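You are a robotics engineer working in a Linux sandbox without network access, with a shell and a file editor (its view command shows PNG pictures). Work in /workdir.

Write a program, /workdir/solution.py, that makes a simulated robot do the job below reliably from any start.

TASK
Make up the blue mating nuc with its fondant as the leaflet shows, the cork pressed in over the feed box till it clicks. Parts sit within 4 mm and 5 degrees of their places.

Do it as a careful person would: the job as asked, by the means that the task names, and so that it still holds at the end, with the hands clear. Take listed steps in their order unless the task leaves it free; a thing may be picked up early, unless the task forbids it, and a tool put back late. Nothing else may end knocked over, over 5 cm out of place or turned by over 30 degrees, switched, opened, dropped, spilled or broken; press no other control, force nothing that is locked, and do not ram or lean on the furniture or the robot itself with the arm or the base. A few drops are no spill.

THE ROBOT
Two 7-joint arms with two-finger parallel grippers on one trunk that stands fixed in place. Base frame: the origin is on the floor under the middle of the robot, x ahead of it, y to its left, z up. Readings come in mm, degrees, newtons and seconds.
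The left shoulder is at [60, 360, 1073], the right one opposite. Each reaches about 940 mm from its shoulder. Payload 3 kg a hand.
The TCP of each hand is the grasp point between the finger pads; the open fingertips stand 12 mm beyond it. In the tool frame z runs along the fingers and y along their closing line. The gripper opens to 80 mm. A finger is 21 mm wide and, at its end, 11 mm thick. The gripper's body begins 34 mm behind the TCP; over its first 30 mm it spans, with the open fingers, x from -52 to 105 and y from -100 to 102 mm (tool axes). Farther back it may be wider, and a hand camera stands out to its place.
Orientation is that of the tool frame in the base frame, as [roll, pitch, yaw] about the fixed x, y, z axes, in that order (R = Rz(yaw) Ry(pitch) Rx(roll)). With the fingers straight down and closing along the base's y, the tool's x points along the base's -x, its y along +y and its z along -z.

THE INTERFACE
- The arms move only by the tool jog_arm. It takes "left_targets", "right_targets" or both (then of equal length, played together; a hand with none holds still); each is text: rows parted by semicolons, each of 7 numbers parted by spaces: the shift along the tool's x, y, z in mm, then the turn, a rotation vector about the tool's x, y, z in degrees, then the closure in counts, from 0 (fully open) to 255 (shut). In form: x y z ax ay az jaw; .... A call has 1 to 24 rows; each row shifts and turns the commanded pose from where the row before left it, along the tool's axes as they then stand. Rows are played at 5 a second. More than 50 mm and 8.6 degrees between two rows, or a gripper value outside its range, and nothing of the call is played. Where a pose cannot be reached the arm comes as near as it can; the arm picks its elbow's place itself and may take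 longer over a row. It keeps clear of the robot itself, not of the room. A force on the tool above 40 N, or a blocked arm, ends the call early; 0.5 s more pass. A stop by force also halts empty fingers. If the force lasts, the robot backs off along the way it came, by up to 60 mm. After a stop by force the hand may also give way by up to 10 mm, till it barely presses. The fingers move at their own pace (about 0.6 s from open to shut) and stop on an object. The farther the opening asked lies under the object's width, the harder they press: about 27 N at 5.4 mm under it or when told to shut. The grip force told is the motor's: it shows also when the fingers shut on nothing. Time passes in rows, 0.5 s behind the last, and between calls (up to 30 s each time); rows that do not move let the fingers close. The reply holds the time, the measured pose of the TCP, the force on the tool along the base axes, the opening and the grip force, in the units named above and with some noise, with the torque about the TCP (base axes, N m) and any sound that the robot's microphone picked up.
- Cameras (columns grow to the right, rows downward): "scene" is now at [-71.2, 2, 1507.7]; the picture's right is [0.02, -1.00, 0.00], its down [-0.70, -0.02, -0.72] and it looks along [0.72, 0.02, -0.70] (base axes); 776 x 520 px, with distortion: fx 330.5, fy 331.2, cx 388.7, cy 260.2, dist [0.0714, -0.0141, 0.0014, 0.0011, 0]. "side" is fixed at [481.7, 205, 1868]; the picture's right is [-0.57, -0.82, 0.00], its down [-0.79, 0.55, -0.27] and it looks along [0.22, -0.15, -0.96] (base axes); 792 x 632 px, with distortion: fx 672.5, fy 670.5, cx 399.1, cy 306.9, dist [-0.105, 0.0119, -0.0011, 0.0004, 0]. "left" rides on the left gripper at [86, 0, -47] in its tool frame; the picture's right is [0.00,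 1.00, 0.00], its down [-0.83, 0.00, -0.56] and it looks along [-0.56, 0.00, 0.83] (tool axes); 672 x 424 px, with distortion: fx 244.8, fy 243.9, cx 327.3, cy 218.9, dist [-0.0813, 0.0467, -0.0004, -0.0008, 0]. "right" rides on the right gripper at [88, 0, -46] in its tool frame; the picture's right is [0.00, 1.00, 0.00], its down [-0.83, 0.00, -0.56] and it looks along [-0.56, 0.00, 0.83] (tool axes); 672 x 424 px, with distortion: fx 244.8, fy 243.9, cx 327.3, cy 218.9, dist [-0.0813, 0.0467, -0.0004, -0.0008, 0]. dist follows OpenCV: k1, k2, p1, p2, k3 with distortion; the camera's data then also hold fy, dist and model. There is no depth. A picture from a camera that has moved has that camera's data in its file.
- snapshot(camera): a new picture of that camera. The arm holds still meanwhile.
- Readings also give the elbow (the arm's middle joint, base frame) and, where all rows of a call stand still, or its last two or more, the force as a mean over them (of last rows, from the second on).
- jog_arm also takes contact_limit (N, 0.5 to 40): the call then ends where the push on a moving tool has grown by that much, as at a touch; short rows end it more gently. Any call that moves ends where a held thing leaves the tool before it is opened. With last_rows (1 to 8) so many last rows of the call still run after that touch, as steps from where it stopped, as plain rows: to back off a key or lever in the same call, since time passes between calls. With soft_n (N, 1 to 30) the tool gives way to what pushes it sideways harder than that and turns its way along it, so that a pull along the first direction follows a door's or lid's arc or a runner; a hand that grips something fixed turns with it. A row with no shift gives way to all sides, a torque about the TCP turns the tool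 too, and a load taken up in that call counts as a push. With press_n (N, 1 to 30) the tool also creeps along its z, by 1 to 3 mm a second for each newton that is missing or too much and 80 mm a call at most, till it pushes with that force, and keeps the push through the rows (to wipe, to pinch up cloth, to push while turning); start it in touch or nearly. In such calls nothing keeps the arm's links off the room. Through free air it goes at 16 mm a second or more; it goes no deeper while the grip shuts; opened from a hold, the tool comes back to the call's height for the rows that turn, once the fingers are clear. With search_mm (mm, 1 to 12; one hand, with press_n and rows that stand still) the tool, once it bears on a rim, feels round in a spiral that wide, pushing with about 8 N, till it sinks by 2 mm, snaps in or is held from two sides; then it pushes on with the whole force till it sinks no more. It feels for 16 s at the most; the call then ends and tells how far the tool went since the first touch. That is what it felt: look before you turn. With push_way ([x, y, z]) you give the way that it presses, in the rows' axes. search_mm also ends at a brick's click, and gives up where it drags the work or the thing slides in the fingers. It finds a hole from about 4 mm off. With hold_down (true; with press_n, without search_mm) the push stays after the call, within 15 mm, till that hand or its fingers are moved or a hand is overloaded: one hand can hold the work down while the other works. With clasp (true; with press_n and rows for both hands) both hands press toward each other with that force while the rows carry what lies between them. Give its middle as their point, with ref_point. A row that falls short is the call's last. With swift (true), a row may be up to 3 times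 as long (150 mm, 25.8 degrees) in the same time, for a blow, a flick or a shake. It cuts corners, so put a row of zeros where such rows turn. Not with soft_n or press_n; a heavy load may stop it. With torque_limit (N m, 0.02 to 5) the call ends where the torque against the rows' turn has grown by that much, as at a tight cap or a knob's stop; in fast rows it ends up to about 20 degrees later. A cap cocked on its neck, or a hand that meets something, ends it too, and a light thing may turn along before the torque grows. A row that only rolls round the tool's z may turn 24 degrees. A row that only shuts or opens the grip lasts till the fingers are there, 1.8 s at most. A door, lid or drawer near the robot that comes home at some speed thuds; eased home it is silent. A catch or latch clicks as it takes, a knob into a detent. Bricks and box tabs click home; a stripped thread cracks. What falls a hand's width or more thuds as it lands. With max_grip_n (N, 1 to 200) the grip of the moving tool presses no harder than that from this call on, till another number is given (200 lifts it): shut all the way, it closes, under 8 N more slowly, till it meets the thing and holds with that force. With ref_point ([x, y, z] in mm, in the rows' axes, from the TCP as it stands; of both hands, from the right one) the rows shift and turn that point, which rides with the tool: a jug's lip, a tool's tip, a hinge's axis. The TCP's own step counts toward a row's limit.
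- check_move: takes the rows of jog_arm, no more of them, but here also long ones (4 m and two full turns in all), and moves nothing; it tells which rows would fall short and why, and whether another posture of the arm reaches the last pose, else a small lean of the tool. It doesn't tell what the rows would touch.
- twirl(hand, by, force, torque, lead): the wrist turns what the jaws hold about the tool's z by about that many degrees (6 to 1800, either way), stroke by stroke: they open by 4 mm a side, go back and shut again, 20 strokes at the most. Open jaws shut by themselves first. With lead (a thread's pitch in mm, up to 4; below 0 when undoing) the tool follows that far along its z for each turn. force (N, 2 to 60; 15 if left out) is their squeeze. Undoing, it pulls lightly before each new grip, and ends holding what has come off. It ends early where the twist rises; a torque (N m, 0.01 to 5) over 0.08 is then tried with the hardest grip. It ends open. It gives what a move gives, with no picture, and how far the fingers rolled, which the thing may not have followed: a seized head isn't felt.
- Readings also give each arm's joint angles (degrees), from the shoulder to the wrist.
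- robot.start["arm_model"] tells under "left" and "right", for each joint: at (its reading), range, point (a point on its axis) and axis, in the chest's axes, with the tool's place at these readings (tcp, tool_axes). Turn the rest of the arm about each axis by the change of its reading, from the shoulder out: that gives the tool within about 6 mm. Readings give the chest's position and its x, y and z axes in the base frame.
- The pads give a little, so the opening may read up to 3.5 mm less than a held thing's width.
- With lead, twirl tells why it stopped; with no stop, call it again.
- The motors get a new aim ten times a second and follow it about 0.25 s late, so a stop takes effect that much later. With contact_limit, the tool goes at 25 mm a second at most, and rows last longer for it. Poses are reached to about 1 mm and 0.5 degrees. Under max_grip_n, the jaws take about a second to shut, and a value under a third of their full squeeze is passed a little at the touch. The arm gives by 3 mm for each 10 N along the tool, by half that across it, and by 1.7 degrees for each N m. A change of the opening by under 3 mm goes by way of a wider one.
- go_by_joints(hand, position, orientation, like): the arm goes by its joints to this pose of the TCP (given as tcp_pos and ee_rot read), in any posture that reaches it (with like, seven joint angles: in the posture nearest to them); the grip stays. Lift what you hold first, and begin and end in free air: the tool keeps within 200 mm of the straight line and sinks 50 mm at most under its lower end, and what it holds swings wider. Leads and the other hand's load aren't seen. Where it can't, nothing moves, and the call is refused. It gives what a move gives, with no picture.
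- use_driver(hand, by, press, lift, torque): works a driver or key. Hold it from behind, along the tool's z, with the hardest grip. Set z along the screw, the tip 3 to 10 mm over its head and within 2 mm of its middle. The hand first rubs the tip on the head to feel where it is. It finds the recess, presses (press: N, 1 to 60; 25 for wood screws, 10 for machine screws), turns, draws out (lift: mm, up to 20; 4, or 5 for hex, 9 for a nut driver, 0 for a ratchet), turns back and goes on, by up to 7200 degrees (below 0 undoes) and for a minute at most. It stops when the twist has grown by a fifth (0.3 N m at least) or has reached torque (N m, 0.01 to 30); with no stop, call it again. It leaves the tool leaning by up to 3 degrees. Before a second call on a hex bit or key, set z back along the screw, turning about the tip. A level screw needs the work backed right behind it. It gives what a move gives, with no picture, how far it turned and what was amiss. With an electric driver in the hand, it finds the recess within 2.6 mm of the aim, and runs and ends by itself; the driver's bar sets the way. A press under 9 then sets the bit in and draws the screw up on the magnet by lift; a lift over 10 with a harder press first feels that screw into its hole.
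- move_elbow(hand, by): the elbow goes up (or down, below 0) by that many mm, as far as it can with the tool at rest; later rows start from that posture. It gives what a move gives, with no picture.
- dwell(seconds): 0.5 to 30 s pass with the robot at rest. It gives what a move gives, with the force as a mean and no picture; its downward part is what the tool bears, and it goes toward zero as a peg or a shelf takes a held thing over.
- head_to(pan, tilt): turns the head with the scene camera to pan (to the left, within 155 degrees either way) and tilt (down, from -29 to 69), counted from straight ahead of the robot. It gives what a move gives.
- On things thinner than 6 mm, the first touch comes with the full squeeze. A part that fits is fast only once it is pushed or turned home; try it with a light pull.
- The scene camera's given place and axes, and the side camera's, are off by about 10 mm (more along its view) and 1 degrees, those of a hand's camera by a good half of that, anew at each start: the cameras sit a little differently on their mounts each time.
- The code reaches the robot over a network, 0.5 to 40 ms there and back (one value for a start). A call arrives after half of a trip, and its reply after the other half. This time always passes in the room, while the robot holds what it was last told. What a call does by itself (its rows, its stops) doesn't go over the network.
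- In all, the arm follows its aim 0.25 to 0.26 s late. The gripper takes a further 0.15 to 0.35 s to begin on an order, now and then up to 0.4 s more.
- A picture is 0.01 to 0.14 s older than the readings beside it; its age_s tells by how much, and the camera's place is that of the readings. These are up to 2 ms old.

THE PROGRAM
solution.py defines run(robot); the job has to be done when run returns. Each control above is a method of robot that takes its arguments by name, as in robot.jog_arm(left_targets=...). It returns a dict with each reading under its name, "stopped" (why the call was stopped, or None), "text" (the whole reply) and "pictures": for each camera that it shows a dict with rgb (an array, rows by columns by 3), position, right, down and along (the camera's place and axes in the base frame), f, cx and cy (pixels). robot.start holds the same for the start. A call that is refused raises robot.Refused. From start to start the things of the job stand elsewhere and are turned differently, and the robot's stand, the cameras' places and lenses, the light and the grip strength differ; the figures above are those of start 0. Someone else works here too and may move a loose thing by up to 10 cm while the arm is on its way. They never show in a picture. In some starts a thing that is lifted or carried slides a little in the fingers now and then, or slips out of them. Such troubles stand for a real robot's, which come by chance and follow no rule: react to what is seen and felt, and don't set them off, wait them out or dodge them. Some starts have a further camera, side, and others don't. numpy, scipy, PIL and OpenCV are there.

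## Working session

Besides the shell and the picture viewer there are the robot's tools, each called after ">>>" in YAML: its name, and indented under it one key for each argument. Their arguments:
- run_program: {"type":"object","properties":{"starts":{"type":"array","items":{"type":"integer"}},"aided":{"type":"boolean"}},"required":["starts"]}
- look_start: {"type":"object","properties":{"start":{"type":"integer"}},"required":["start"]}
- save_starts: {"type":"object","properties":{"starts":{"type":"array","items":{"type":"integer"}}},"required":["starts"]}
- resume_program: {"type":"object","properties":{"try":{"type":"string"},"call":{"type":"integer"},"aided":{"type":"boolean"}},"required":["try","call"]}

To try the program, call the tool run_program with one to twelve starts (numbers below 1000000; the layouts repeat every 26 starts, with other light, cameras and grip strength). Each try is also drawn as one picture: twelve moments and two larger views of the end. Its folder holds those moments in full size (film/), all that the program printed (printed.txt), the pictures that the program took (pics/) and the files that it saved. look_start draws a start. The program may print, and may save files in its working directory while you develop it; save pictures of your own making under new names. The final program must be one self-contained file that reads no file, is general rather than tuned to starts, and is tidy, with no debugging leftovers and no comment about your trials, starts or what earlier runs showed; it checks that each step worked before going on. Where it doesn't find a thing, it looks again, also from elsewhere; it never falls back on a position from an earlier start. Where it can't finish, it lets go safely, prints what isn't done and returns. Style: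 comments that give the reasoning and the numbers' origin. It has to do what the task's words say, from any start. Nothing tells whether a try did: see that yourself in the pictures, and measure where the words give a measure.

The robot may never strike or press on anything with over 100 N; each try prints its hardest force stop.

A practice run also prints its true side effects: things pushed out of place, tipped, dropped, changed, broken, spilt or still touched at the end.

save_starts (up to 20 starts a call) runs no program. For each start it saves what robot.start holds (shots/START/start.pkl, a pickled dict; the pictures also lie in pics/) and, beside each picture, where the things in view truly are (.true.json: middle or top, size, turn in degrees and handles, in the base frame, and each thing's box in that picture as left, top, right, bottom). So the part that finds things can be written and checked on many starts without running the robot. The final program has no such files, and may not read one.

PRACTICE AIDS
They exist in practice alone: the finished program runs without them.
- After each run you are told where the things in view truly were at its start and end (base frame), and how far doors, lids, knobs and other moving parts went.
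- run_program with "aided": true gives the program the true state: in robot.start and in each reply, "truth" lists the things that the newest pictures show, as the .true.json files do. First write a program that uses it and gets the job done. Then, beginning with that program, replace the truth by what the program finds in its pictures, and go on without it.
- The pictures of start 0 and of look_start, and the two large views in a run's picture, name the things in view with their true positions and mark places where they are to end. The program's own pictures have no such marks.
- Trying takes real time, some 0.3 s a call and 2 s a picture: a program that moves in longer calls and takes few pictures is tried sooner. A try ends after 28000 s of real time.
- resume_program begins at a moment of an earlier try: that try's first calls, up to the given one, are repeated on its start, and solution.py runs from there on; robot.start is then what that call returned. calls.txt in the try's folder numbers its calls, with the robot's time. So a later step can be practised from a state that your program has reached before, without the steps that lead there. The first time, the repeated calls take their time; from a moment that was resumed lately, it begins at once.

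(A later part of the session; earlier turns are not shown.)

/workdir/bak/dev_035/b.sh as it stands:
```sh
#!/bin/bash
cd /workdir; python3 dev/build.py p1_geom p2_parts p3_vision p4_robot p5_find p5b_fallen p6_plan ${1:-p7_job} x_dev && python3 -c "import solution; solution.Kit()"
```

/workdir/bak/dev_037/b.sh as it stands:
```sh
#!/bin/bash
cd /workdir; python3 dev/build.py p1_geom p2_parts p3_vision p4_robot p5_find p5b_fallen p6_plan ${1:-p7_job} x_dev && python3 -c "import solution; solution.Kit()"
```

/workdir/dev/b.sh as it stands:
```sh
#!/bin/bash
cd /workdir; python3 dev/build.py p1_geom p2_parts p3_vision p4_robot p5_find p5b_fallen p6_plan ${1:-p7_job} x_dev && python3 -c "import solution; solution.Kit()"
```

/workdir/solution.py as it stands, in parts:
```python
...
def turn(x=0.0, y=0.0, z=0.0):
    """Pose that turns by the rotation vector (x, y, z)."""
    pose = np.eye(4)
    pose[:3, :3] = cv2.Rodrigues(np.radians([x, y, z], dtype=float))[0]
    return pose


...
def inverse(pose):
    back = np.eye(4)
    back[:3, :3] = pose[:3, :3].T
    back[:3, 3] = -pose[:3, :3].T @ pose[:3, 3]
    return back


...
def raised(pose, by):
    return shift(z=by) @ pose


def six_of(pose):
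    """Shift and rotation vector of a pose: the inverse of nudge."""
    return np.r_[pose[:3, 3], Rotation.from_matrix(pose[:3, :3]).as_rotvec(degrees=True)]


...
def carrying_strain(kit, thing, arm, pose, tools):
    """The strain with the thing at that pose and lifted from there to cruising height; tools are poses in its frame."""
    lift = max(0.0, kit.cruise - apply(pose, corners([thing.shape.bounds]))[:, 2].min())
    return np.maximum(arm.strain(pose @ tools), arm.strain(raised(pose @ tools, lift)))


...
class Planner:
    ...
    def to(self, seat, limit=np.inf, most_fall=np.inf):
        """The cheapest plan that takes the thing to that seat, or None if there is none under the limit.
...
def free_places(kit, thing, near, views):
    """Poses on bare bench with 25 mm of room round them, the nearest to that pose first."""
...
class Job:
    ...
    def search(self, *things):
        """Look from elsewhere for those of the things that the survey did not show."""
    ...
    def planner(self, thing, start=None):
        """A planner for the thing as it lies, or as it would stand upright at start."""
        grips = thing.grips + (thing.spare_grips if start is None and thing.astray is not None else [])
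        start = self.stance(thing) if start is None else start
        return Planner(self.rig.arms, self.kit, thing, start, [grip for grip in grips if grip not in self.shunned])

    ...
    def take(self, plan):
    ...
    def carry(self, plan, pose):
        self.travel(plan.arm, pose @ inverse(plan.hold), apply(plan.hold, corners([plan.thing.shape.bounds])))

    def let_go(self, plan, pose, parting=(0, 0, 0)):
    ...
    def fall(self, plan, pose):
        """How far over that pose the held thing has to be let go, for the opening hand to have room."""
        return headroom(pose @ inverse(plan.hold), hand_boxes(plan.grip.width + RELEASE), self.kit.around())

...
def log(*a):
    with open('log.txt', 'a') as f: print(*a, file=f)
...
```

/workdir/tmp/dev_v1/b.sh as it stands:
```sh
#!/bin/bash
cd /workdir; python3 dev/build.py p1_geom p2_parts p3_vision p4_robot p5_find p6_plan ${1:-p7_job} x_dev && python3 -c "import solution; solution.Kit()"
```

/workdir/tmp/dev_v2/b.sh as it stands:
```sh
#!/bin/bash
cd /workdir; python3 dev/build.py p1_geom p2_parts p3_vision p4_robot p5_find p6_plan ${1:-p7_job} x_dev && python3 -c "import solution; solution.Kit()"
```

```bash
cd /workdir; cat > tmp/topple_hook.py <<'E'


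_bad_bring = Job.bring
_bad = [0]
def _bad_new(self, step):
    if step.thing is self.kit.fondant[1] and not _bad[0]:
        _bad[0] = 1
        self.search(step.thing)
        plan = self.planner(step.thing).to(step.entry, 60)
        self.take(plan)
        def tilted(p): return raised(p, 22) @ turn(y=50)
        place = next(p for p in free_places(self.kit, step.thing, plan.origin, self.survey) if 690 < p[0, 3] < 810 and p[0, 0] < -0.5 and carrying_strain(self.kit, step.thing, plan.arm, tilted(p), inverse(plan.hold)) < 3 and self.fall(plan, tilted(p)) < 3)
        log(" BAD", six_of(place))
        self.carry(plan, tilted(place))
        self.let_go(plan, place)
        return False
    return _bad_bring(self, step)
Job.bring = _bad_new
E
bash dev/b.sh; cat tmp/topple_hook.py >> solution.py
```

```text
(no output)
```

>>> run_program:
  starts: [235,236]

```text
start 235: the program ran to its end; ended at 359 s after 206 calls; force stops 0; side effects: none; picture: runs/050_start235/film.png
truly, at the start (base frame, mm): mating nuc middle [644.0, 18.0, 800.0], turned -99.0 degrees; comb frame middle [630.0, 403.0, 811.0], turned -83.0 degrees; comb frame middle [635.0, 358.0, 811.0], turned -83.0 degrees; comb frame middle [641.0, 314.0, 811.0], turned -83.0 degrees; comb frame middle [647.0, 269.0, 811.0], turned -83.0 degrees; entrance gate middle [828.0, 118.0, 801.0], turned -87.0 degrees; queen excluder middle [830.0, 63.0, 799.0], turned -87.0 degrees; vent screen middle [833.0, 8.0, 780.0], turned -87.0 degrees; feed box middle [716.0, -277.0, 790.0], turned 15.0 degrees; fondant block middle [774.0, -409.0, 783.0], turned -121.0 degrees; fondant block middle [704.0, -171.0, 783.0], turned 179.0 degrees; inner cover middle [889.0, -185.0,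 750.0], turned -84.0 degrees; nuc roof middle [860.0, 364.0, 769.0], turned -75.0 degrees; cork middle [609.0, -236.0, 750.0], turned -169.0 degrees; frame stand middle [638.0, 336.0, 796.0], turned -83.0 degrees
truly, at the end (base frame, mm): mating nuc middle [643.0, 18.0, 800.0], turned -98.0 degrees; comb frame middle [630.0, 403.0, 811.0], turned -83.0 degrees; comb frame middle [635.0, 358.0, 811.0], turned -83.0 degrees; comb frame middle [641.0, 314.0, 811.0], turned -83.0 degrees; comb frame middle [647.0, 269.0, 811.0], turned -83.0 degrees; entrance gate middle [658.0, 119.0, 803.0], turned -99.0 degrees; queen excluder middle [636.0, -25.0, 805.0], turned 82.0 degrees; vent screen middle [625.0, -106.0, 824.0], turned -99.0 degrees; feed box middle [632.0, -63.0, 802.0], turned 81.0 degrees; fondant block middle [655.0, -65.0, 799.0], turned -98.0 degrees; fondant block middle [701.0, -171.0, 783.0], turned 179.0 degrees; inner cover middle [889.0, -185.0, 750.0], turned -84.0 degrees; nuc roof middle [860.0, 364.0, 769.0], turned -75.0 degrees; cork middle [609.0, -236.0, 750.0], turned -169.0 degrees; comb honey pack middle [655.0, 720.0, 749.0], turned -85.0 degrees; brown gift box right inner wall middle [690.0, 853.0, 741.0], turned to -0.0 degrees (shut 90.0, open 0.0)
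truly, parts that move: brown gift box right inner wall turns from 90 (shut) to 0 (open) degrees: -0 at the start, -0 to -0 on the way, -0 at the end
Stopped: .
Not in place: roof, inner cover, comb frame, comb frame, comb frame, comb frame, fondant block, cork.

start 236: the program ran to its end; ended at 751 s after 455 calls; force stops 0; side effects: none; picture: runs/050_start236/film.png
truly, at the start (base frame, mm): mating nuc middle [645.0, -66.0, 800.0], turned -92.0 degrees; comb frame middle [649.0, 288.0, 811.0], turned -91.0 degrees; comb frame middle [648.0, 243.0, 811.0], turned -91.0 degrees; comb frame middle [647.0, 198.0, 811.0], turned -91.0 degrees; comb frame middle [646.0, 153.0, 811.0], turned -91.0 degrees; entrance gate middle [839.0, -8.0, 801.0], turned -62.0 degrees; queen excluder middle [865.0, -56.0, 799.0], turned -62.0 degrees; vent screen middle [891.0, -106.0, 780.0], turned -62.0 degrees; feed box middle [648.0, -268.0, 790.0], turned -75.0 degrees; fondant block middle [623.0, -356.0, 783.0], turned 179.0 degrees; fondant block middle [642.0, -445.0, 783.0], turned -180.0 degrees; inner cover middle [840.0, -372.0, 750.0], turned -99.0 degrees; nuc roof middle [822.0, 296.0, 769.0], turned 93.0 degrees; cork middle [593.0, -512.0, 750.0], turned -120.0 degrees; frame stand middle [647.0, 221.0, 796.0], turned -91.0 degrees; slotted block middle [866.0, -58.0, 753.0], turned -62.0 degrees
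truly, at the end (base frame, mm): mating nuc middle [645.0, -66.0, 800.0], turned -92.0 degrees; comb frame middle [646.0, -57.0, 812.0], turned 88.0 degrees; comb frame middle [644.0, -91.0, 812.0], turned -92.0 degrees; comb frame middle [648.0, 9.0, 812.0], turned 88.0 degrees; comb frame middle [647.0, -24.0, 812.0], turned 88.0 degrees; entrance gate middle [648.0, 37.0, 803.0], turned -92.0 degrees; queen excluder middle [643.0, -110.0, 805.0], turned -92.0 degrees; vent screen middle [641.0, -192.0, 824.0], turned -92.0 degrees; feed box middle [643.0, -148.0, 802.0], turned -92.0 degrees; fondant block middle [666.0, -147.0, 799.0], turned -92.0 degrees; fondant block middle [617.0, -147.0, 799.0], turned -93.0 degrees; inner cover middle [645.0, -79.0, 870.0], turned -92.0 degrees; nuc roof middle [645.0, -78.0, 880.0], turned 88.0 degrees; cork middle [643.0, -149.0, 869.0], turned 108.0 degrees; comb honey pack middle [655.0, 620.0, 749.0], turned -85.0 degrees; brown gift box right inner wall middle [690.0, 753.0, 741.0], turned to -0.0 degrees (shut 90.0, open 0.0)
truly, parts that move: brown gift box right inner wall turns from 90 (shut) to 0 (open) degrees: -0 at the start, -0 to -0 on the way, -0 at the end
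The nuc is made up.
```

```bash
cd /workdir; tail -8 runs/050_start235/log.txt | cut -c1-200; grep "BAD" -A140 runs/050_start236/log.txt | grep -v "  found [^f]\|found frame\|  at \|\[v" | cut -c1-200 | head -40
```

```text
  File "solution.py", line 2232, in _bad_new
    place = next(p for p in free_places(self.kit, step.thing, plan.origin, self.survey) if 690 < p[0, 3] < 810 and p[0, 0] < -0.5 and carrying_strain(self.kit, step.thing, plan.arm, tilted(p), inverse
StopIteration

  at right 346.6 [ 710. -171.  846.    0.   30.   -1.] [ 20.  62. -12.  52.  17.  96.  10.]
  STOP right row 10 (right hand): the force on the tool changed by as mu [ 708.1 -170.8  821.5] goal [ 708.4 -169.9  821. ] [0.8, -0.4, -2.5]
  at left 355.7 [ 620.  660. 1060.    0.    0.  -90.] [  -2.   18.  -29.  100.    9.   65. -124.]
  at right 359.4 [ 620. -660. 1060.    0.    0.   90.] [ -13.   16.  -17.  100.    5.   65. -121.]
 BAD [ 700. -400.  740.    0.    0.  135.]
  found fondant block [ 653.2 -344.2  134.7] 0.57
 plan right [ 653.2 -344.2  823.     0.     0.   -45.3] open 58 price 8.6
  see fondant block [1.1 4.8 4.4] 0.48
  shifted? fondant block [-14.  -0.   0.] 0.5 0.44
  see fondant block [-0.3 -0.9  2.7] 0.4
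 grip 0.0 42 14.2 [0.1, -0.2, -0.1]
TROUBLE fondant block the fingers missed it t 338.5
  found fondant block [ 652.9 -344.5  134.6] 0.57
 plan right [ 652.9 -344.5  823.     0.     0.   134.6] open 58 price 8.6
  see fondant block [-2.7  2.1 -6.6] 0.18
  found fondant block [ 672.1 -372.1  136.2] 0.48
TROUBLE fondant block the fondant block is not where it was t 353.3
  found fondant block [ 653.2 -344.6  134.6] 0.54
 plan right [ 653.9 -345.4  823.    -0.     5.   -45.4] open 58 price 9.4
  see fondant block [1.5 4.5 4.6] 0.5
  shifted? fondant block [-14.   0.   0.] 0.52 0.44
  see fondant block [-0.5 -0.4  2.1] 0.4
 grip 0.0 42 15.4 [-0.4, 0.4, -0.1]
TROUBLE fondant block the fingers missed it t 374.4
  fallen (array([ 660.6, -359.9,  766.9]), array([-100. ,    0.3,   -1. ])) 0.99
  fallen (array([ 660.3, -360.4,  765.5]), array([-100. ,   -0.8,   -0.8])) 0.86
  fits [1 0 0 0]
 plan right [ 656.  -355.9  786.8    0.5   -0.5  134.7] open 56.4 price 5.1
  see fondant block [-0.   0.1 -0. ] 0.84
  see fondant block [-0.   0.7 -0. ] 0.67
 grip 41.9 40.4 20.0 [-0.4, 0.2, -0.5]
 taker left [ 596.5   23.2 1052.4   27.6  -41.9 -100.5] price 8.6
 held [-0.   0.1 -0.3  0.4  0.2 -0. ] 0.86
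 taker left [ 596.2   24.1 1054.8   27.1  -42.   -99.4] price 8.6
 grip 41.8 42 20.2 [0.3, -0.1, -0.6]
 held [ 0.9  0.6  0.2  0.2 -0.3 -1.4] 0.84
  see nuc [0.  0.1 0.1] 0.83
  down 34.5 [-0.6 -0.1 34.2] [0.1, 0.4, 0.1] 41.8
  fits [90 57 50 45]
 placed [ 0.1  1.1 -0.1 -0.  -0.3 -1.1] 0.91
STEP fondant block t 480.4
  fits [91 55 54 46]
 placed [ 1.9  0.3  0.   0.   0.  -0.5] 0.91
 slide right [-1.9 -0.4  0.5] [ 665.7 -146.5  854.     0.     0.    87.4]
```

```bash
cd /workdir; bash dev/b.sh; grep -c "_bad" solution.py; mkdir -p bak/dev_051; cp dev/*.py bak/dev_051/; python3 dev/final.py bak/final_051.py; python3 tmp/unused.py bak/final_051.py; awk '{ if (length>m) m=length } END {print m, NR}' bak/final_051.py; head -20 bak/final_051.py
```

```text
0
2169 lines; longest 128
[]
128 2168
"""Makes up the blue mating nuc as the leaflet shows.

The order is: gate and vent screen, queen excluder, feed box, two fondant blocks, four comb frames,
inner cover, cork (pressed till it clicks), roof.

Every part is modelled by boxes and found by fitting their edges and colour to the pictures of the
two hand cameras, whose mounting errors are first measured on the nuc. For each part the program
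plans a hand and a grip, checks from close up that the part is still there, takes it, measures how
it hangs in the fingers while the other hand watches, lowers it by feel, and looks where it came to
rest. After any trouble the hands are emptied, the bench is looked over afresh and the step is tried
again. A part that has slipped out is sought from all round, picked up as it lies and, if it has
toppled, passed to the other hand the right way up.
"""
import contextlib
import functools
import itertools

import cv2
import numpy as np
from scipy.spatial.transform import Rotation
```

>>> run_program:
  starts: [242,243,244,245,246,247,248,249,250,251,252,261]

```text
start 242: the program ran to its end; ended at 698 s after 378 calls; force stops 0; side effects: none; picture: runs/051_start242/film.png
truly, at the start (base frame, mm): mating nuc middle [658.0, -172.0, 800.0], turned -79.0 degrees; comb frame middle [641.0, 170.0, 811.0], turned -88.0 degrees; comb frame middle [643.0, 125.0, 811.0], turned -88.0 degrees; comb frame middle [644.0, 80.0, 811.0], turned -88.0 degrees; comb frame middle [646.0, 35.0, 811.0], turned -88.0 degrees; entrance gate middle [830.0, -86.0, 801.0], turned -84.0 degrees; queen excluder middle [836.0, -141.0, 799.0], turned -84.0 degrees; vent screen middle [842.0, -196.0, 780.0], turned -84.0 degrees; feed box middle [614.0, -469.0, 790.0], turned 171.0 degrees; fondant block middle [895.0, -285.0, 783.0], turned 68.0 degrees; fondant block middle [597.0, -591.0, 783.0], turned 140.0 degrees; inner cover middle [920.0, -483.0, 750.0], turned 12.0 degrees; nuc roof middle [831.0, 195.0, 769.0], turned 84.0 degrees; cork middle [726.0, -429.0, 750.0], turned 175.0 degrees; frame stand middle [643.0, 103.0, 796.0], turned -88.0 degrees
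truly, at the end (base frame, mm): mating nuc middle [659.0, -172.0, 800.0], turned -79.0 degrees; comb frame middle [645.0, -99.0, 812.0], turned 101.0 degrees; comb frame middle [650.0, -131.0, 812.0], turned 101.0 degrees; comb frame middle [658.0, -163.0, 812.0], turned 101.0 degrees; comb frame middle [664.0, -195.0, 812.0], turned 101.0 degrees; entrance gate middle [640.0, -72.0, 803.0], turned 101.0 degrees; queen excluder middle [668.0, -216.0, 805.0], turned 101.0 degrees; vent screen middle [683.0, -296.0, 824.0], turned 101.0 degrees; feed box middle [675.0, -253.0, 802.0], turned 101.0 degrees; fondant block middle [652.0, -258.0, 799.0], turned 102.0 degrees; fondant block middle [698.0, -246.0, 799.0], turned -79.0 degrees; inner cover middle [663.0, -185.0, 870.0], turned -79.0 degrees; nuc roof middle [662.0, -185.0, 880.0], turned 101.0 degrees; cork middle [676.0, -253.0, 869.0], turned 86.0 degrees; brown gift box right front ear middle [612.0, 724.0, 741.0], turned to -0.0 degrees (shut 90.0, open 0.0); brown gift box right inner wall middle [690.0, 653.0, 741.0], turned to -0.0 degrees (shut 90.0, open 0.0)
truly, parts that move: brown gift box right front ear turns from 90 (shut) to 0 (open) degrees: -0 at the start, -0 to -0 on the way, -0 at the end; brown gift box right inner wall turns from 90 (shut) to 0 (open) degrees: -0 at the start, -0 to -0 on the way, -0 at the end
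The nuc is made up.

start 243: the program ran to its end; ended at 563 s after 349 calls; force stops 0; side effects: none; picture: runs/051_start243/film.png
truly, at the start (base frame, mm): mating nuc middle [660.0, 92.0, 800.0], turned -90.0 degrees; comb frame middle [648.0, 413.0, 811.0], turned -96.0 degrees; comb frame middle [643.0, 369.0, 811.0], turned -96.0 degrees; comb frame middle [637.0, 324.0, 811.0], turned -96.0 degrees; comb frame middle [632.0, 279.0, 811.0], turned -96.0 degrees; entrance gate middle [808.0, 146.0, 801.0], turned -82.0 degrees; queen excluder middle [816.0, 91.0, 799.0], turned -82.0 degrees; vent screen middle [823.0, 36.0, 780.0], turned -82.0 degrees; feed box middle [622.0, -142.0, 790.0], turned 166.0 degrees; fondant block middle [629.0, -271.0, 783.0], turned -22.0 degrees; fondant block middle [706.0, -185.0, 783.0], turned 88.0 degrees; inner cover middle [845.0, -176.0, 750.0], turned -87.0 degrees; nuc roof middle [847.0, 338.0, 769.0], turned -98.0 degrees; cork middle [554.0, 28.0, 750.0], turned -87.0 degrees; frame stand middle [640.0, 346.0, 796.0], turned -96.0 degrees
truly, at the end (base frame, mm): mating nuc middle [660.0, 92.0, 800.0], turned -90.0 degrees; comb frame middle [661.0, 134.0, 812.0], turned -90.0 degrees; comb frame middle [660.0, 167.0, 812.0], turned -90.0 degrees; comb frame middle [661.0, 102.0, 812.0], turned 90.0 degrees; comb frame middle [660.0, 68.0, 812.0], turned 90.0 degrees; entrance gate middle [661.0, 194.0, 803.0], turned -90.0 degrees; queen excluder middle [661.0, 48.0, 805.0], turned -90.0 degrees; vent screen middle [660.0, -34.0, 824.0], turned -90.0 degrees; feed box middle [660.0, 11.0, 802.0], turned 90.0 degrees; fondant block middle [684.0, 11.0, 799.0], turned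 90.0 degrees; fondant block middle [636.0, 10.0, 799.0], turned 89.0 degrees; inner cover middle [660.0, 80.0, 870.0], turned -90.0 degrees; nuc roof middle [660.0, 79.0, 880.0], turned -90.0 degrees; cork middle [660.0, 10.0, 869.0], turned -157.0 degrees; comb honey pack middle [655.0, 770.0, 749.0], turned -85.0 degrees; brown gift box right inner wall middle [690.0, 903.0, 741.0], turned to -0.0 degrees (shut 90.0, open 0.0)
truly, parts that move: brown gift box right inner wall turns from 90 (shut) to 0 (open) degrees: -0 at the start, -0 to -0 on the way, -0 at the end
The nuc is made up.

start 244: the program ran to its end; ended at 585 s after 362 calls; force stops 0; side effects: none; picture: runs/051_start244/film.png
truly, at the start (base frame, mm): mating nuc middle [655.0, 115.0, 800.0], turned -93.0 degrees; comb frame middle [661.0, 439.0, 811.0], turned -96.0 degrees; comb frame middle [656.0, 394.0, 811.0], turned -96.0 degrees; comb frame middle [651.0, 350.0, 811.0], turned -96.0 degrees; comb frame middle [647.0, 305.0, 811.0], turned -96.0 degrees; entrance gate middle [832.0, 116.0, 801.0], turned -65.0 degrees; queen excluder middle [855.0, 66.0, 799.0], turned -65.0 degrees; vent screen middle [879.0, 16.0, 780.0], turned -65.0 degrees; feed box middle [634.0, -163.0, 790.0], turned -89.0 degrees; fondant block middle [768.0, -366.0, 783.0], turned 121.0 degrees; fondant block middle [591.0, -379.0, 783.0], turned 17.0 degrees; inner cover middle [814.0, -190.0, 750.0], turned -89.0 degrees; nuc roof middle [847.0, 344.0, 769.0], turned -89.0 degrees; cork middle [636.0, -305.0, 750.0], turned 47.0 degrees; frame stand middle [654.0, 372.0, 796.0], turned -96.0 degrees; slotted block middle [856.0, 64.0, 753.0], turned -65.0 degrees
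truly, at the end (base frame, mm): mating nuc middle [655.0, 115.0, 800.0], turned -93.0 degrees; comb frame middle [655.0, 124.0, 812.0], turned -93.0 degrees; comb frame middle [659.0, 190.0, 812.0], turned -93.0 degrees; comb frame middle [656.0, 157.0, 812.0], turned -93.0 degrees; comb frame middle [655.0, 91.0, 812.0], turned 87.0 degrees; entrance gate middle [660.0, 217.0, 803.0], turned 87.0 degrees; queen excluder middle [653.0, 71.0, 805.0], turned 88.0 degrees; vent screen middle [650.0, -10.0, 824.0], turned -93.0 degrees; feed box middle [652.0, 33.0, 802.0], turned 88.0 degrees; fondant block middle [674.0, 34.0, 799.0], turned -92.0 degrees; fondant block middle [628.0, 36.0, 799.0], turned 87.0 degrees; inner cover middle [655.0, 103.0, 870.0], turned -93.0 degrees; nuc roof middle [655.0, 103.0, 880.0], turned -93.0 degrees; cork middle [651.0, 33.0, 869.0], turned 104.0 degrees; comb honey pack middle [655.0, 770.0, 749.0], turned -85.0 degrees; frame stand middle [654.0, 372.0, 796.0], turned -96.0 degrees
The nuc is made up.

start 245: the program ran to its end; ended at 595 s after 386 calls; force stops 0; side effects: none; picture: runs/051_start245/film.png
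truly, at the start (base frame, mm): mating nuc middle [629.0, -67.0, 800.0], turned -88.0 degrees; comb frame middle [630.0, 281.0, 811.0], turned -82.0 degrees; comb frame middle [636.0, 236.0, 811.0], turned -82.0 degrees; comb frame middle [643.0, 192.0, 811.0], turned -82.0 degrees; comb frame middle [649.0, 147.0, 811.0], turned -82.0 degrees; entrance gate middle [800.0, -45.0, 801.0], turned -95.0 degrees; queen excluder middle [795.0, -100.0, 799.0], turned -95.0 degrees; vent screen middle [790.0, -155.0, 780.0], turned -95.0 degrees; feed box middle [649.0, -268.0, 790.0], turned -91.0 degrees; fondant block middle [680.0, -360.0, 783.0], turned -28.0 degrees; fondant block middle [571.0, -414.0, 783.0], turned 118.0 degrees; inner cover middle [860.0, -398.0, 750.0], turned 62.0 degrees; nuc roof middle [833.0, 233.0, 769.0], turned -90.0 degrees; cork middle [667.0, -456.0, 750.0], turned 127.0 degrees; frame stand middle [640.0, 214.0, 796.0], turned -82.0 degrees
truly, at the end (base frame, mm): mating nuc middle [630.0, -67.0, 800.0], turned -88.0 degrees; comb frame middle [632.0, -91.0, 812.0], turned -88.0 degrees; comb frame middle [628.0, -58.0, 812.0], turned 92.0 degrees; comb frame middle [627.0, 8.0, 812.0], turned -88.0 degrees; comb frame middle [629.0, -26.0, 812.0], turned 92.0 degrees; entrance gate middle [626.0, 35.0, 803.0], turned 92.0 degrees; queen excluder middle [632.0, -112.0, 805.0], turned -88.0 degrees; vent screen middle [634.0, -193.0, 824.0], turned 92.0 degrees; feed box middle [633.0, -148.0, 802.0], turned -88.0 degrees; fondant block middle [657.0, -147.0, 799.0], turned 92.0 degrees; fondant block middle [609.0, -148.0, 799.0], turned -87.0 degrees; inner cover middle [630.0, -78.0, 870.0], turned -88.0 degrees; nuc roof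 middle [630.0, -79.0, 880.0], turned -88.0 degrees; cork middle [632.0, -148.0, 869.0], turned 179.0 degrees; comb honey pack middle [655.0, 620.0, 749.0], turned -85.0 degrees; brown gift box right inner wall middle [690.0, 753.0, 741.0], turned to -0.0 degrees (shut 90.0, open 0.0)
truly, parts that move: brown gift box right inner wall turns from 90 (shut) to 0 (open) degrees: -0 at the start, -0 to -0 on the way, -0 at the end
The nuc is made up.

start 246: the program ran to its end; ended at 605 s after 380 calls; force stops 0; side effects: none; picture: runs/051_start246/film.png
truly, at the start (base frame, mm): mating nuc middle [641.0, 37.0, 800.0], turned -88.0 degrees; comb frame middle [640.0, 366.0, 811.0], turned -87.0 degrees; comb frame middle [643.0, 321.0, 811.0], turned -87.0 degrees; comb frame middle [645.0, 276.0, 811.0], turned -87.0 degrees; comb frame middle [648.0, 231.0, 811.0], turned -87.0 degrees; entrance gate middle [789.0, 95.0, 801.0], turned -84.0 degrees; queen excluder middle [795.0, 40.0, 799.0], turned -84.0 degrees; vent screen middle [800.0, -16.0, 780.0], turned -84.0 degrees; feed box middle [643.0, -172.0, 790.0], turned 77.0 degrees; fondant block middle [623.0, -383.0, 783.0], turned 81.0 degrees; fondant block middle [751.0, -261.0, 783.0], turned 71.0 degrees; inner cover middle [883.0, -213.0, 750.0], turned -93.0 degrees; nuc roof middle [862.0, 323.0, 769.0], turned -92.0 degrees; cork middle [760.0, -132.0, 750.0], turned 39.0 degrees; comb honey pack middle [655.0, 720.0, 749.0], turned -85.0 degrees
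truly, at the end (base frame, mm): mating nuc middle [641.0, 37.0, 800.0], turned -88.0 degrees; comb frame middle [637.0, 112.0, 812.0], turned 93.0 degrees; comb frame middle [639.0, 46.0, 812.0], turned 92.0 degrees; comb frame middle [638.0, 79.0, 812.0], turned -88.0 degrees; comb frame middle [641.0, 13.0, 812.0], turned 93.0 degrees; entrance gate middle [635.0, 139.0, 803.0], turned 92.0 degrees; queen excluder middle [643.0, -7.0, 805.0], turned -88.0 degrees; vent screen middle [645.0, -88.0, 824.0], turned -88.0 degrees; feed box middle [644.0, -44.0, 802.0], turned 93.0 degrees; fondant block middle [621.0, -45.0, 799.0], turned 92.0 degrees; fondant block middle [667.0, -42.0, 799.0], turned 92.0 degrees; inner cover middle [640.0, 25.0, 870.0], turned -88.0 degrees; nuc roof middle [641.0, 24.0, 880.0], turned -87.0 degrees; cork middle [643.0, -45.0, 869.0], turned 1.0 degrees; comb honey pack middle [655.0, 720.0, 749.0], turned -85.0 degrees; brown gift box right inner wall middle [690.0, 853.0, 741.0], turned to -0.0 degrees (shut 90.0, open 0.0)
truly, parts that move: brown gift box right inner wall turns from 90 (shut) to 0 (open) degrees: -0 at the start, -0 to -0 on the way, -0 at the end
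The nuc is made up.

start 247: the program ran to its end; ended at 678 s after 436 calls; force stops 0; side effects: none; picture: runs/051_start247/film.png
truly, at the start (base frame, mm): mating nuc middle [659.0, 56.0, 800.0], turned -87.0 degrees; comb frame middle [625.0, 372.0, 811.0], turned -87.0 degrees; comb frame middle [628.0, 327.0, 811.0], turned -87.0 degrees; comb frame middle [630.0, 282.0, 811.0], turned -87.0 degrees; comb frame middle [633.0, 237.0, 811.0], turned -87.0 degrees; entrance gate middle [816.0, 82.0, 801.0], turned -95.0 degrees; queen excluder middle [812.0, 27.0, 799.0], turned -95.0 degrees; vent screen middle [807.0, -28.0, 780.0], turned -95.0 degrees; feed box middle [608.0, -164.0, 790.0], turned 31.0 degrees; fondant block middle [630.0, -345.0, 783.0], turned -16.0 degrees; fondant block middle [714.0, -228.0, 783.0], turned -63.0 degrees; inner cover middle [863.0, -238.0, 750.0], turned -102.0 degrees; nuc roof middle [852.0, 292.0, 769.0], turned -95.0 degrees; cork middle [730.0, -355.0, 750.0], turned 75.0 degrees; frame stand middle [629.0, 305.0, 796.0], turned -87.0 degrees
truly, at the end (base frame, mm): mating nuc middle [659.0, 56.0, 800.0], turned -87.0 degrees; comb frame middle [655.0, 131.0, 812.0], turned -87.0 degrees; comb frame middle [657.0, 98.0, 812.0], turned 93.0 degrees; comb frame middle [660.0, 33.0, 812.0], turned -87.0 degrees; comb frame middle [657.0, 65.0, 812.0], turned -87.0 degrees; entrance gate middle [653.0, 159.0, 803.0], turned 93.0 degrees; queen excluder middle [660.0, 13.0, 805.0], turned -87.0 degrees; vent screen middle [666.0, -70.0, 824.0], turned -87.0 degrees; feed box middle [663.0, -25.0, 802.0], turned 94.0 degrees; fondant block middle [687.0, -23.0, 799.0], turned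 94.0 degrees; fondant block middle [640.0, -26.0, 799.0], turned -87.0 degrees; inner cover middle [659.0, 45.0, 870.0], turned -87.0 degrees; nuc roof middle [659.0, 43.0, 880.0], turned -87.0 degrees; cork middle [663.0, -25.0, 869.0], turned 157.0 degrees; comb honey pack middle [655.0, 720.0, 749.0], turned -85.0 degrees; brown gift box right inner wall middle [690.0, 853.0, 741.0], turned to -0.0 degrees (shut 90.0, open 0.0)
truly, parts that move: brown gift box right inner wall turns from 90 (shut) to 0 (open) degrees: -0 at the start, -0 to -0 on the way, -0 at the end
The nuc is made up.

start 248: the program ran to its end; ended at 601 s after 380 calls; force stops 0; side effects: none; picture: runs/051_start248/film.png
truly, at the start (base frame, mm): mating nuc middle [633.0, -73.0, 800.0], turned -89.0 degrees; comb frame middle [644.0, 283.0, 811.0], turned -97.0 degrees; comb frame middle [639.0, 238.0, 811.0], turned -97.0 degrees; comb frame middle [634.0, 194.0, 811.0], turned -97.0 degrees; comb frame middle [629.0, 149.0, 811.0], turned -97.0 degrees; entrance gate middle [845.0, -27.0, 801.0], turned -113.0 degrees; queen excluder middle [823.0, -78.0, 799.0], turned -113.0 degrees; vent screen middle [802.0, -130.0, 780.0], turned -113.0 degrees; feed box middle [609.0, -301.0, 790.0], turned -140.0 degrees; fondant block middle [570.0, -512.0, 783.0], turned 13.0 degrees; fondant block middle [778.0, -526.0, 783.0], turned 157.0 degrees; inner cover middle [833.0, -330.0, 750.0], turned -94.0 degrees; nuc roof middle [846.0, 315.0, 769.0], turned 76.0 degrees; cork middle [644.0, -476.0, 750.0], turned 81.0 degrees; frame stand middle [637.0, 216.0, 796.0], turned -97.0 degrees
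truly, at the end (base frame, mm): mating nuc middle [633.0, -73.0, 800.0], turned -89.0 degrees; comb frame middle [634.0, -64.0, 812.0], turned 92.0 degrees; comb frame middle [634.0, -97.0, 812.0], turned 91.0 degrees; comb frame middle [631.0, 1.0, 812.0], turned 91.0 degrees; comb frame middle [631.0, -32.0, 812.0], turned -89.0 degrees; entrance gate middle [630.0, 29.0, 803.0], turned -89.0 degrees; queen excluder middle [634.0, -118.0, 805.0], turned -89.0 degrees; vent screen middle [636.0, -200.0, 824.0], turned 91.0 degrees; feed box middle [635.0, -155.0, 802.0], turned -89.0 degrees; fondant block middle [613.0, -154.0, 799.0], turned 91.0 degrees; fondant block middle [659.0, -153.0, 799.0], turned -88.0 degrees; inner cover middle [633.0, -86.0, 870.0], turned -88.0 degrees; nuc roof middle [633.0, -85.0, 880.0], turned 92.0 degrees; cork middle [635.0, -156.0, 869.0], turned -48.0 degrees; comb honey pack middle [655.0, 620.0, 749.0], turned -85.0 degrees; brown gift box right inner wall middle [690.0, 753.0, 741.0], turned to -0.0 degrees (shut 90.0, open 0.0)
truly, parts that move: brown gift box right inner wall turns from 90 (shut) to 0 (open) degrees: -0 at the start, -0 to -0 on the way, -0 at the end
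The nuc is made up.

start 249: the program ran to its end; ended at 1036 s after 443 calls; force stops 0; side effects: none; picture: runs/051_start249/film.png
truly, at the start (base frame, mm): mating nuc middle [646.0, 91.0, 800.0], turned -88.0 degrees; comb frame middle [647.0, 462.0, 811.0], turned -96.0 degrees; comb frame middle [642.0, 417.0, 811.0], turned -96.0 degrees; comb frame middle [637.0, 372.0, 811.0], turned -96.0 degrees; comb frame middle [632.0, 327.0, 811.0], turned -96.0 degrees; entrance gate middle [821.0, 130.0, 801.0], turned -83.0 degrees; queen excluder middle [827.0, 75.0, 799.0], turned -83.0 degrees; vent screen middle [834.0, 20.0, 780.0], turned -83.0 degrees; feed box middle [617.0, -117.0, 790.0], turned -95.0 degrees; fondant block middle [590.0, -209.0, 783.0], turned -178.0 degrees; fondant block middle [668.0, -282.0, 783.0], turned 179.0 degrees; inner cover middle [820.0, -218.0, 750.0], turned -105.0 degrees; nuc roof middle [841.0, 370.0, 769.0], turned -87.0 degrees; cork middle [598.0, -327.0, 750.0], turned 167.0 degrees; frame stand middle [640.0, 394.0, 796.0], turned -96.0 degrees
truly, at the end (base frame, mm): mating nuc middle [647.0, 86.0, 800.0], turned -88.0 degrees; comb frame middle [647.0, 96.0, 812.0], turned 92.0 degrees; comb frame middle [644.0, 161.0, 812.0], turned -88.0 degrees; comb frame middle [645.0, 128.0, 812.0], turned 92.0 degrees; comb frame middle [648.0, 63.0, 812.0], turned 92.0 degrees; entrance gate middle [645.0, 188.0, 803.0], turned -88.0 degrees; queen excluder middle [648.0, 42.0, 805.0], turned 92.0 degrees; vent screen middle [650.0, -40.0, 824.0], turned -88.0 degrees; feed box middle [649.0, 6.0, 802.0], turned 92.0 degrees; fondant block middle [672.0, 10.0, 799.0], turned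 -88.0 degrees; fondant block middle [625.0, 9.0, 799.0], turned -88.0 degrees; inner cover middle [820.0, -218.0, 750.0], turned -105.0 degrees; nuc roof middle [841.0, 370.0, 769.0], turned -87.0 degrees; cork middle [598.0, -327.0, 750.0], turned 167.0 degrees; comb honey pack middle [655.0, 770.0, 749.0], turned -85.0 degrees; frame stand middle [640.0, 394.0, 796.0], turned -96.0 degrees
Stopped: the fingers missed it.
Not in place: roof, inner cover, comb frame, cork.

start 250: the program ran to its end; ended at 705 s after 418 calls; force stops 0; side effects: none; picture: runs/051_start250/film.png
truly, at the start (base frame, mm): mating nuc middle [649.0, 66.0, 800.0], turned -89.0 degrees; comb frame middle [657.0, 423.0, 811.0], turned -88.0 degrees; comb frame middle [659.0, 378.0, 811.0], turned -88.0 degrees; comb frame middle [660.0, 333.0, 811.0], turned -88.0 degrees; comb frame middle [662.0, 288.0, 811.0], turned -88.0 degrees; entrance gate middle [827.0, 95.0, 801.0], turned -86.0 degrees; queen excluder middle [831.0, 40.0, 799.0], turned -86.0 degrees; vent screen middle [835.0, -16.0, 780.0], turned -86.0 degrees; feed box middle [597.0, -184.0, 790.0], turned -97.0 degrees; fondant block middle [599.0, -287.0, 783.0], turned -41.0 degrees; fondant block middle [705.0, -183.0, 783.0], turned 64.0 degrees; inner cover middle [839.0, -257.0, 750.0], turned -87.0 degrees; nuc roof middle [838.0, 291.0, 769.0], turned -88.0 degrees; cork middle [719.0, -338.0, 750.0], turned -145.0 degrees; frame stand middle [660.0, 356.0, 796.0], turned -88.0 degrees
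truly, at the end (base frame, mm): mating nuc middle [648.0, 65.0, 800.0], turned -89.0 degrees; comb frame middle [647.0, 75.0, 812.0], turned -89.0 degrees; comb frame middle [648.0, 140.0, 812.0], turned -89.0 degrees; comb frame middle [647.0, 107.0, 812.0], turned 91.0 degrees; comb frame middle [648.0, 42.0, 812.0], turned 91.0 degrees; entrance gate middle [647.0, 167.0, 803.0], turned 91.0 degrees; queen excluder middle [648.0, 21.0, 805.0], turned -89.0 degrees; vent screen middle [650.0, -61.0, 824.0], turned -89.0 degrees; feed box middle [650.0, -16.0, 802.0], turned -89.0 degrees; fondant block middle [673.0, -16.0, 799.0], turned 91.0 degrees; fondant block middle [625.0, -15.0, 799.0], turned 91.0 degrees; inner cover middle [649.0, 53.0, 870.0], turned -90.0 degrees; nuc roof middle [648.0, 52.0, 880.0], turned -89.0 degrees; cork middle [649.0, -17.0, 869.0], turned 89.0 degrees; comb honey pack middle [655.0, 720.0, 749.0], turned -85.0 degrees; brown gift box right inner wall middle [690.0, 853.0, 741.0], turned to -0.0 degrees (shut 90.0, open 0.0)
truly, parts that move: brown gift box right inner wall turns from 90 (shut) to 0 (open) degrees: -0 at the start, -0 to -0 on the way, -0 at the end
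The nuc is made up.

start 251: the program ran to its end; ended at 629 s after 373 calls; force stops 0; side effects: none; picture: runs/051_start251/film.png
truly, at the start (base frame, mm): mating nuc middle [628.0, 28.0, 800.0], turned -80.0 degrees; comb frame middle [643.0, 379.0, 811.0], turned -96.0 degrees; comb frame middle [638.0, 334.0, 811.0], turned -96.0 degrees; comb frame middle [633.0, 290.0, 811.0], turned -96.0 degrees; comb frame middle [628.0, 245.0, 811.0], turned -96.0 degrees; entrance gate middle [811.0, 70.0, 801.0], turned -101.0 degrees; queen excluder middle [800.0, 16.0, 799.0], turned -101.0 degrees; vent screen middle [789.0, -38.0, 780.0], turned -101.0 degrees; feed box middle [665.0, -197.0, 790.0], turned -100.0 degrees; fondant block middle [693.0, -308.0, 783.0], turned -101.0 degrees; fondant block middle [783.0, -420.0, 783.0], turned 169.0 degrees; inner cover middle [836.0, -222.0, 750.0], turned -88.0 degrees; nuc roof middle [826.0, 274.0, 769.0], turned -94.0 degrees; cork middle [686.0, -428.0, 750.0], turned 38.0 degrees; frame stand middle [635.0, 312.0, 796.0], turned -96.0 degrees
truly, at the end (base frame, mm): mating nuc middle [628.0, 28.0, 800.0], turned -80.0 degrees; comb frame middle [614.0, 101.0, 812.0], turned 100.0 degrees; comb frame middle [621.0, 69.0, 812.0], turned 101.0 degrees; comb frame middle [625.0, 37.0, 812.0], turned 100.0 degrees; comb frame middle [632.0, 5.0, 812.0], turned -80.0 degrees; entrance gate middle [609.0, 128.0, 803.0], turned 100.0 degrees; queen excluder middle [636.0, -16.0, 805.0], turned -80.0 degrees; vent screen middle [651.0, -96.0, 824.0], turned 100.0 degrees; feed box middle [643.0, -52.0, 802.0], turned -80.0 degrees; fondant block middle [665.0, -47.0, 799.0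], turned -79.0 degrees; fondant block middle [620.0, -56.0, 799.0], turned -80.0 degrees; inner cover middle [630.0, 15.0, 870.0], turned -79.0 degrees; nuc roof middle [630.0, 15.0, 880.0], turned -80.0 degrees; cork middle [643.0, -53.0, 869.0], turned -42.0 degrees; comb honey pack middle [655.0, 720.0, 749.0], turned -85.0 degrees; brown gift box right inner wall middle [690.0, 853.0, 741.0], turned to -0.0 degrees (shut 90.0, open 0.0)
truly, parts that move: brown gift box right inner wall turns from 90 (shut) to 0 (open) degrees: -0 at the start, -0 to -0 on the way, -0 at the end
The nuc is made up.

start 252: the program ran to its end; ended at 739 s after 438 calls; force stops 0; side effects: none; picture: runs/051_start252/film.png
truly, at the start (base frame, mm): mating nuc middle [660.0, 33.0, 800.0], turned -87.0 degrees; comb frame middle [644.0, 365.0, 811.0], turned -95.0 degrees; comb frame middle [640.0, 320.0, 811.0], turned -95.0 degrees; comb frame middle [635.0, 275.0, 811.0], turned -95.0 degrees; comb frame middle [631.0, 230.0, 811.0], turned -95.0 degrees; entrance gate middle [887.0, 91.0, 801.0], turned -109.0 degrees; queen excluder middle [869.0, 39.0, 799.0], turned -109.0 degrees; vent screen middle [851.0, -14.0, 780.0], turned -109.0 degrees; feed box middle [674.0, -185.0, 790.0], turned -94.0 degrees; fondant block middle [649.0, -272.0, 783.0], turned -177.0 degrees; fondant block middle [657.0, -445.0, 783.0], turned 55.0 degrees; inner cover middle [849.0, -235.0, 750.0], turned -79.0 degrees; nuc roof middle [848.0, 291.0, 769.0], turned -94.0 degrees; cork middle [639.0, -342.0, 750.0], turned -177.0 degrees; frame stand middle [637.0, 298.0, 796.0], turned -95.0 degrees
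truly, at the end (base frame, mm): mating nuc middle [660.0, 33.0, 800.0], turned -87.0 degrees; comb frame middle [657.0, 109.0, 812.0], turned 93.0 degrees; comb frame middle [661.0, 9.0, 812.0], turned -87.0 degrees; comb frame middle [661.0, 43.0, 812.0], turned -87.0 degrees; comb frame middle [658.0, 76.0, 812.0], turned -87.0 degrees; entrance gate middle [655.0, 135.0, 803.0], turned -87.0 degrees; queen excluder middle [662.0, -11.0, 805.0], turned -87.0 degrees; vent screen middle [851.0, -14.0, 780.0], turned -109.0 degrees; feed box middle [664.0, -48.0, 802.0], turned 93.0 degrees; fondant block middle [687.0, -46.0, 799.0], turned -87.0 degrees; fondant block middle [641.0, -50.0, 799.0], turned 92.0 degrees; inner cover middle [661.0, 21.0, 870.0], turned -87.0 degrees; nuc roof middle [661.0, 21.0, 880.0], turned -87.0 degrees; cork middle [664.0, -49.0, 869.0], turned -85.0 degrees; comb honey pack middle [655.0, 720.0, 749.0], turned -85.0 degrees; brown gift box right inner wall middle [690.0, 853.0, 741.0], turned to -0.0 degrees (shut 90.0, open 0.0)
truly, parts that move: brown gift box right inner wall turns from 90 (shut) to 0 (open) degrees: -0 at the start, -0 to -0 on the way, -0 at the end
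The nuc is made up.

start 261: the program ran to its end; ended at 583 s after 358 calls; force stops 0; side effects: none; picture: runs/051_start261/film.png
truly, at the start (base frame, mm): mating nuc middle [644.0, 18.0, 800.0], turned -99.0 degrees; comb frame middle [630.0, 403.0, 811.0], turned -83.0 degrees; comb frame middle [635.0, 358.0, 811.0], turned -83.0 degrees; comb frame middle [641.0, 314.0, 811.0], turned -83.0 degrees; comb frame middle [647.0, 269.0, 811.0], turned -83.0 degrees; entrance gate middle [828.0, 118.0, 801.0], turned -87.0 degrees; queen excluder middle [830.0, 63.0, 799.0], turned -87.0 degrees; vent screen middle [833.0, 8.0, 780.0], turned -87.0 degrees; feed box middle [716.0, -277.0, 790.0], turned 15.0 degrees; fondant block middle [774.0, -409.0, 783.0], turned -121.0 degrees; fondant block middle [704.0, -171.0, 783.0], turned 179.0 degrees; inner cover middle [889.0, -185.0, 750.0], turned -84.0 degrees; nuc roof middle [860.0, 364.0, 769.0], turned -75.0 degrees; cork middle [609.0, -236.0, 750.0], turned -169.0 degrees; frame stand middle [638.0, 336.0, 796.0], turned -83.0 degrees
truly, at the end (base frame, mm): mating nuc middle [644.0, 18.0, 800.0], turned -99.0 degrees; comb frame middle [650.0, 59.0, 812.0], turned -99.0 degrees; comb frame middle [656.0, 92.0, 812.0], turned 81.0 degrees; comb frame middle [639.0, -6.0, 812.0], turned 81.0 degrees; comb frame middle [645.0, 27.0, 812.0], turned -99.0 degrees; entrance gate middle [660.0, 118.0, 803.0], turned 81.0 degrees; queen excluder middle [637.0, -25.0, 805.0], turned 81.0 degrees; vent screen middle [625.0, -106.0, 824.0], turned -99.0 degrees; feed box middle [632.0, -63.0, 802.0], turned -99.0 degrees; fondant block middle [608.0, -60.0, 799.0], turned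 -98.0 degrees; fondant block middle [654.0, -67.0, 799.0], turned 81.0 degrees; inner cover middle [642.0, 5.0, 870.0], turned -99.0 degrees; nuc roof middle [643.0, 5.0, 880.0], turned -98.0 degrees; cork middle [631.0, -64.0, 869.0], turned 112.0 degrees; comb honey pack middle [655.0, 720.0, 749.0], turned -85.0 degrees; brown gift box right inner wall middle [690.0, 853.0, 741.0], turned to -0.0 degrees (shut 90.0, open 0.0)
truly, parts that move: brown gift box right inner wall turns from 90 (shut) to 0 (open) degrees: -0 at the start, -0 to -0 on the way, -0 at the end
The nuc is made up.
```

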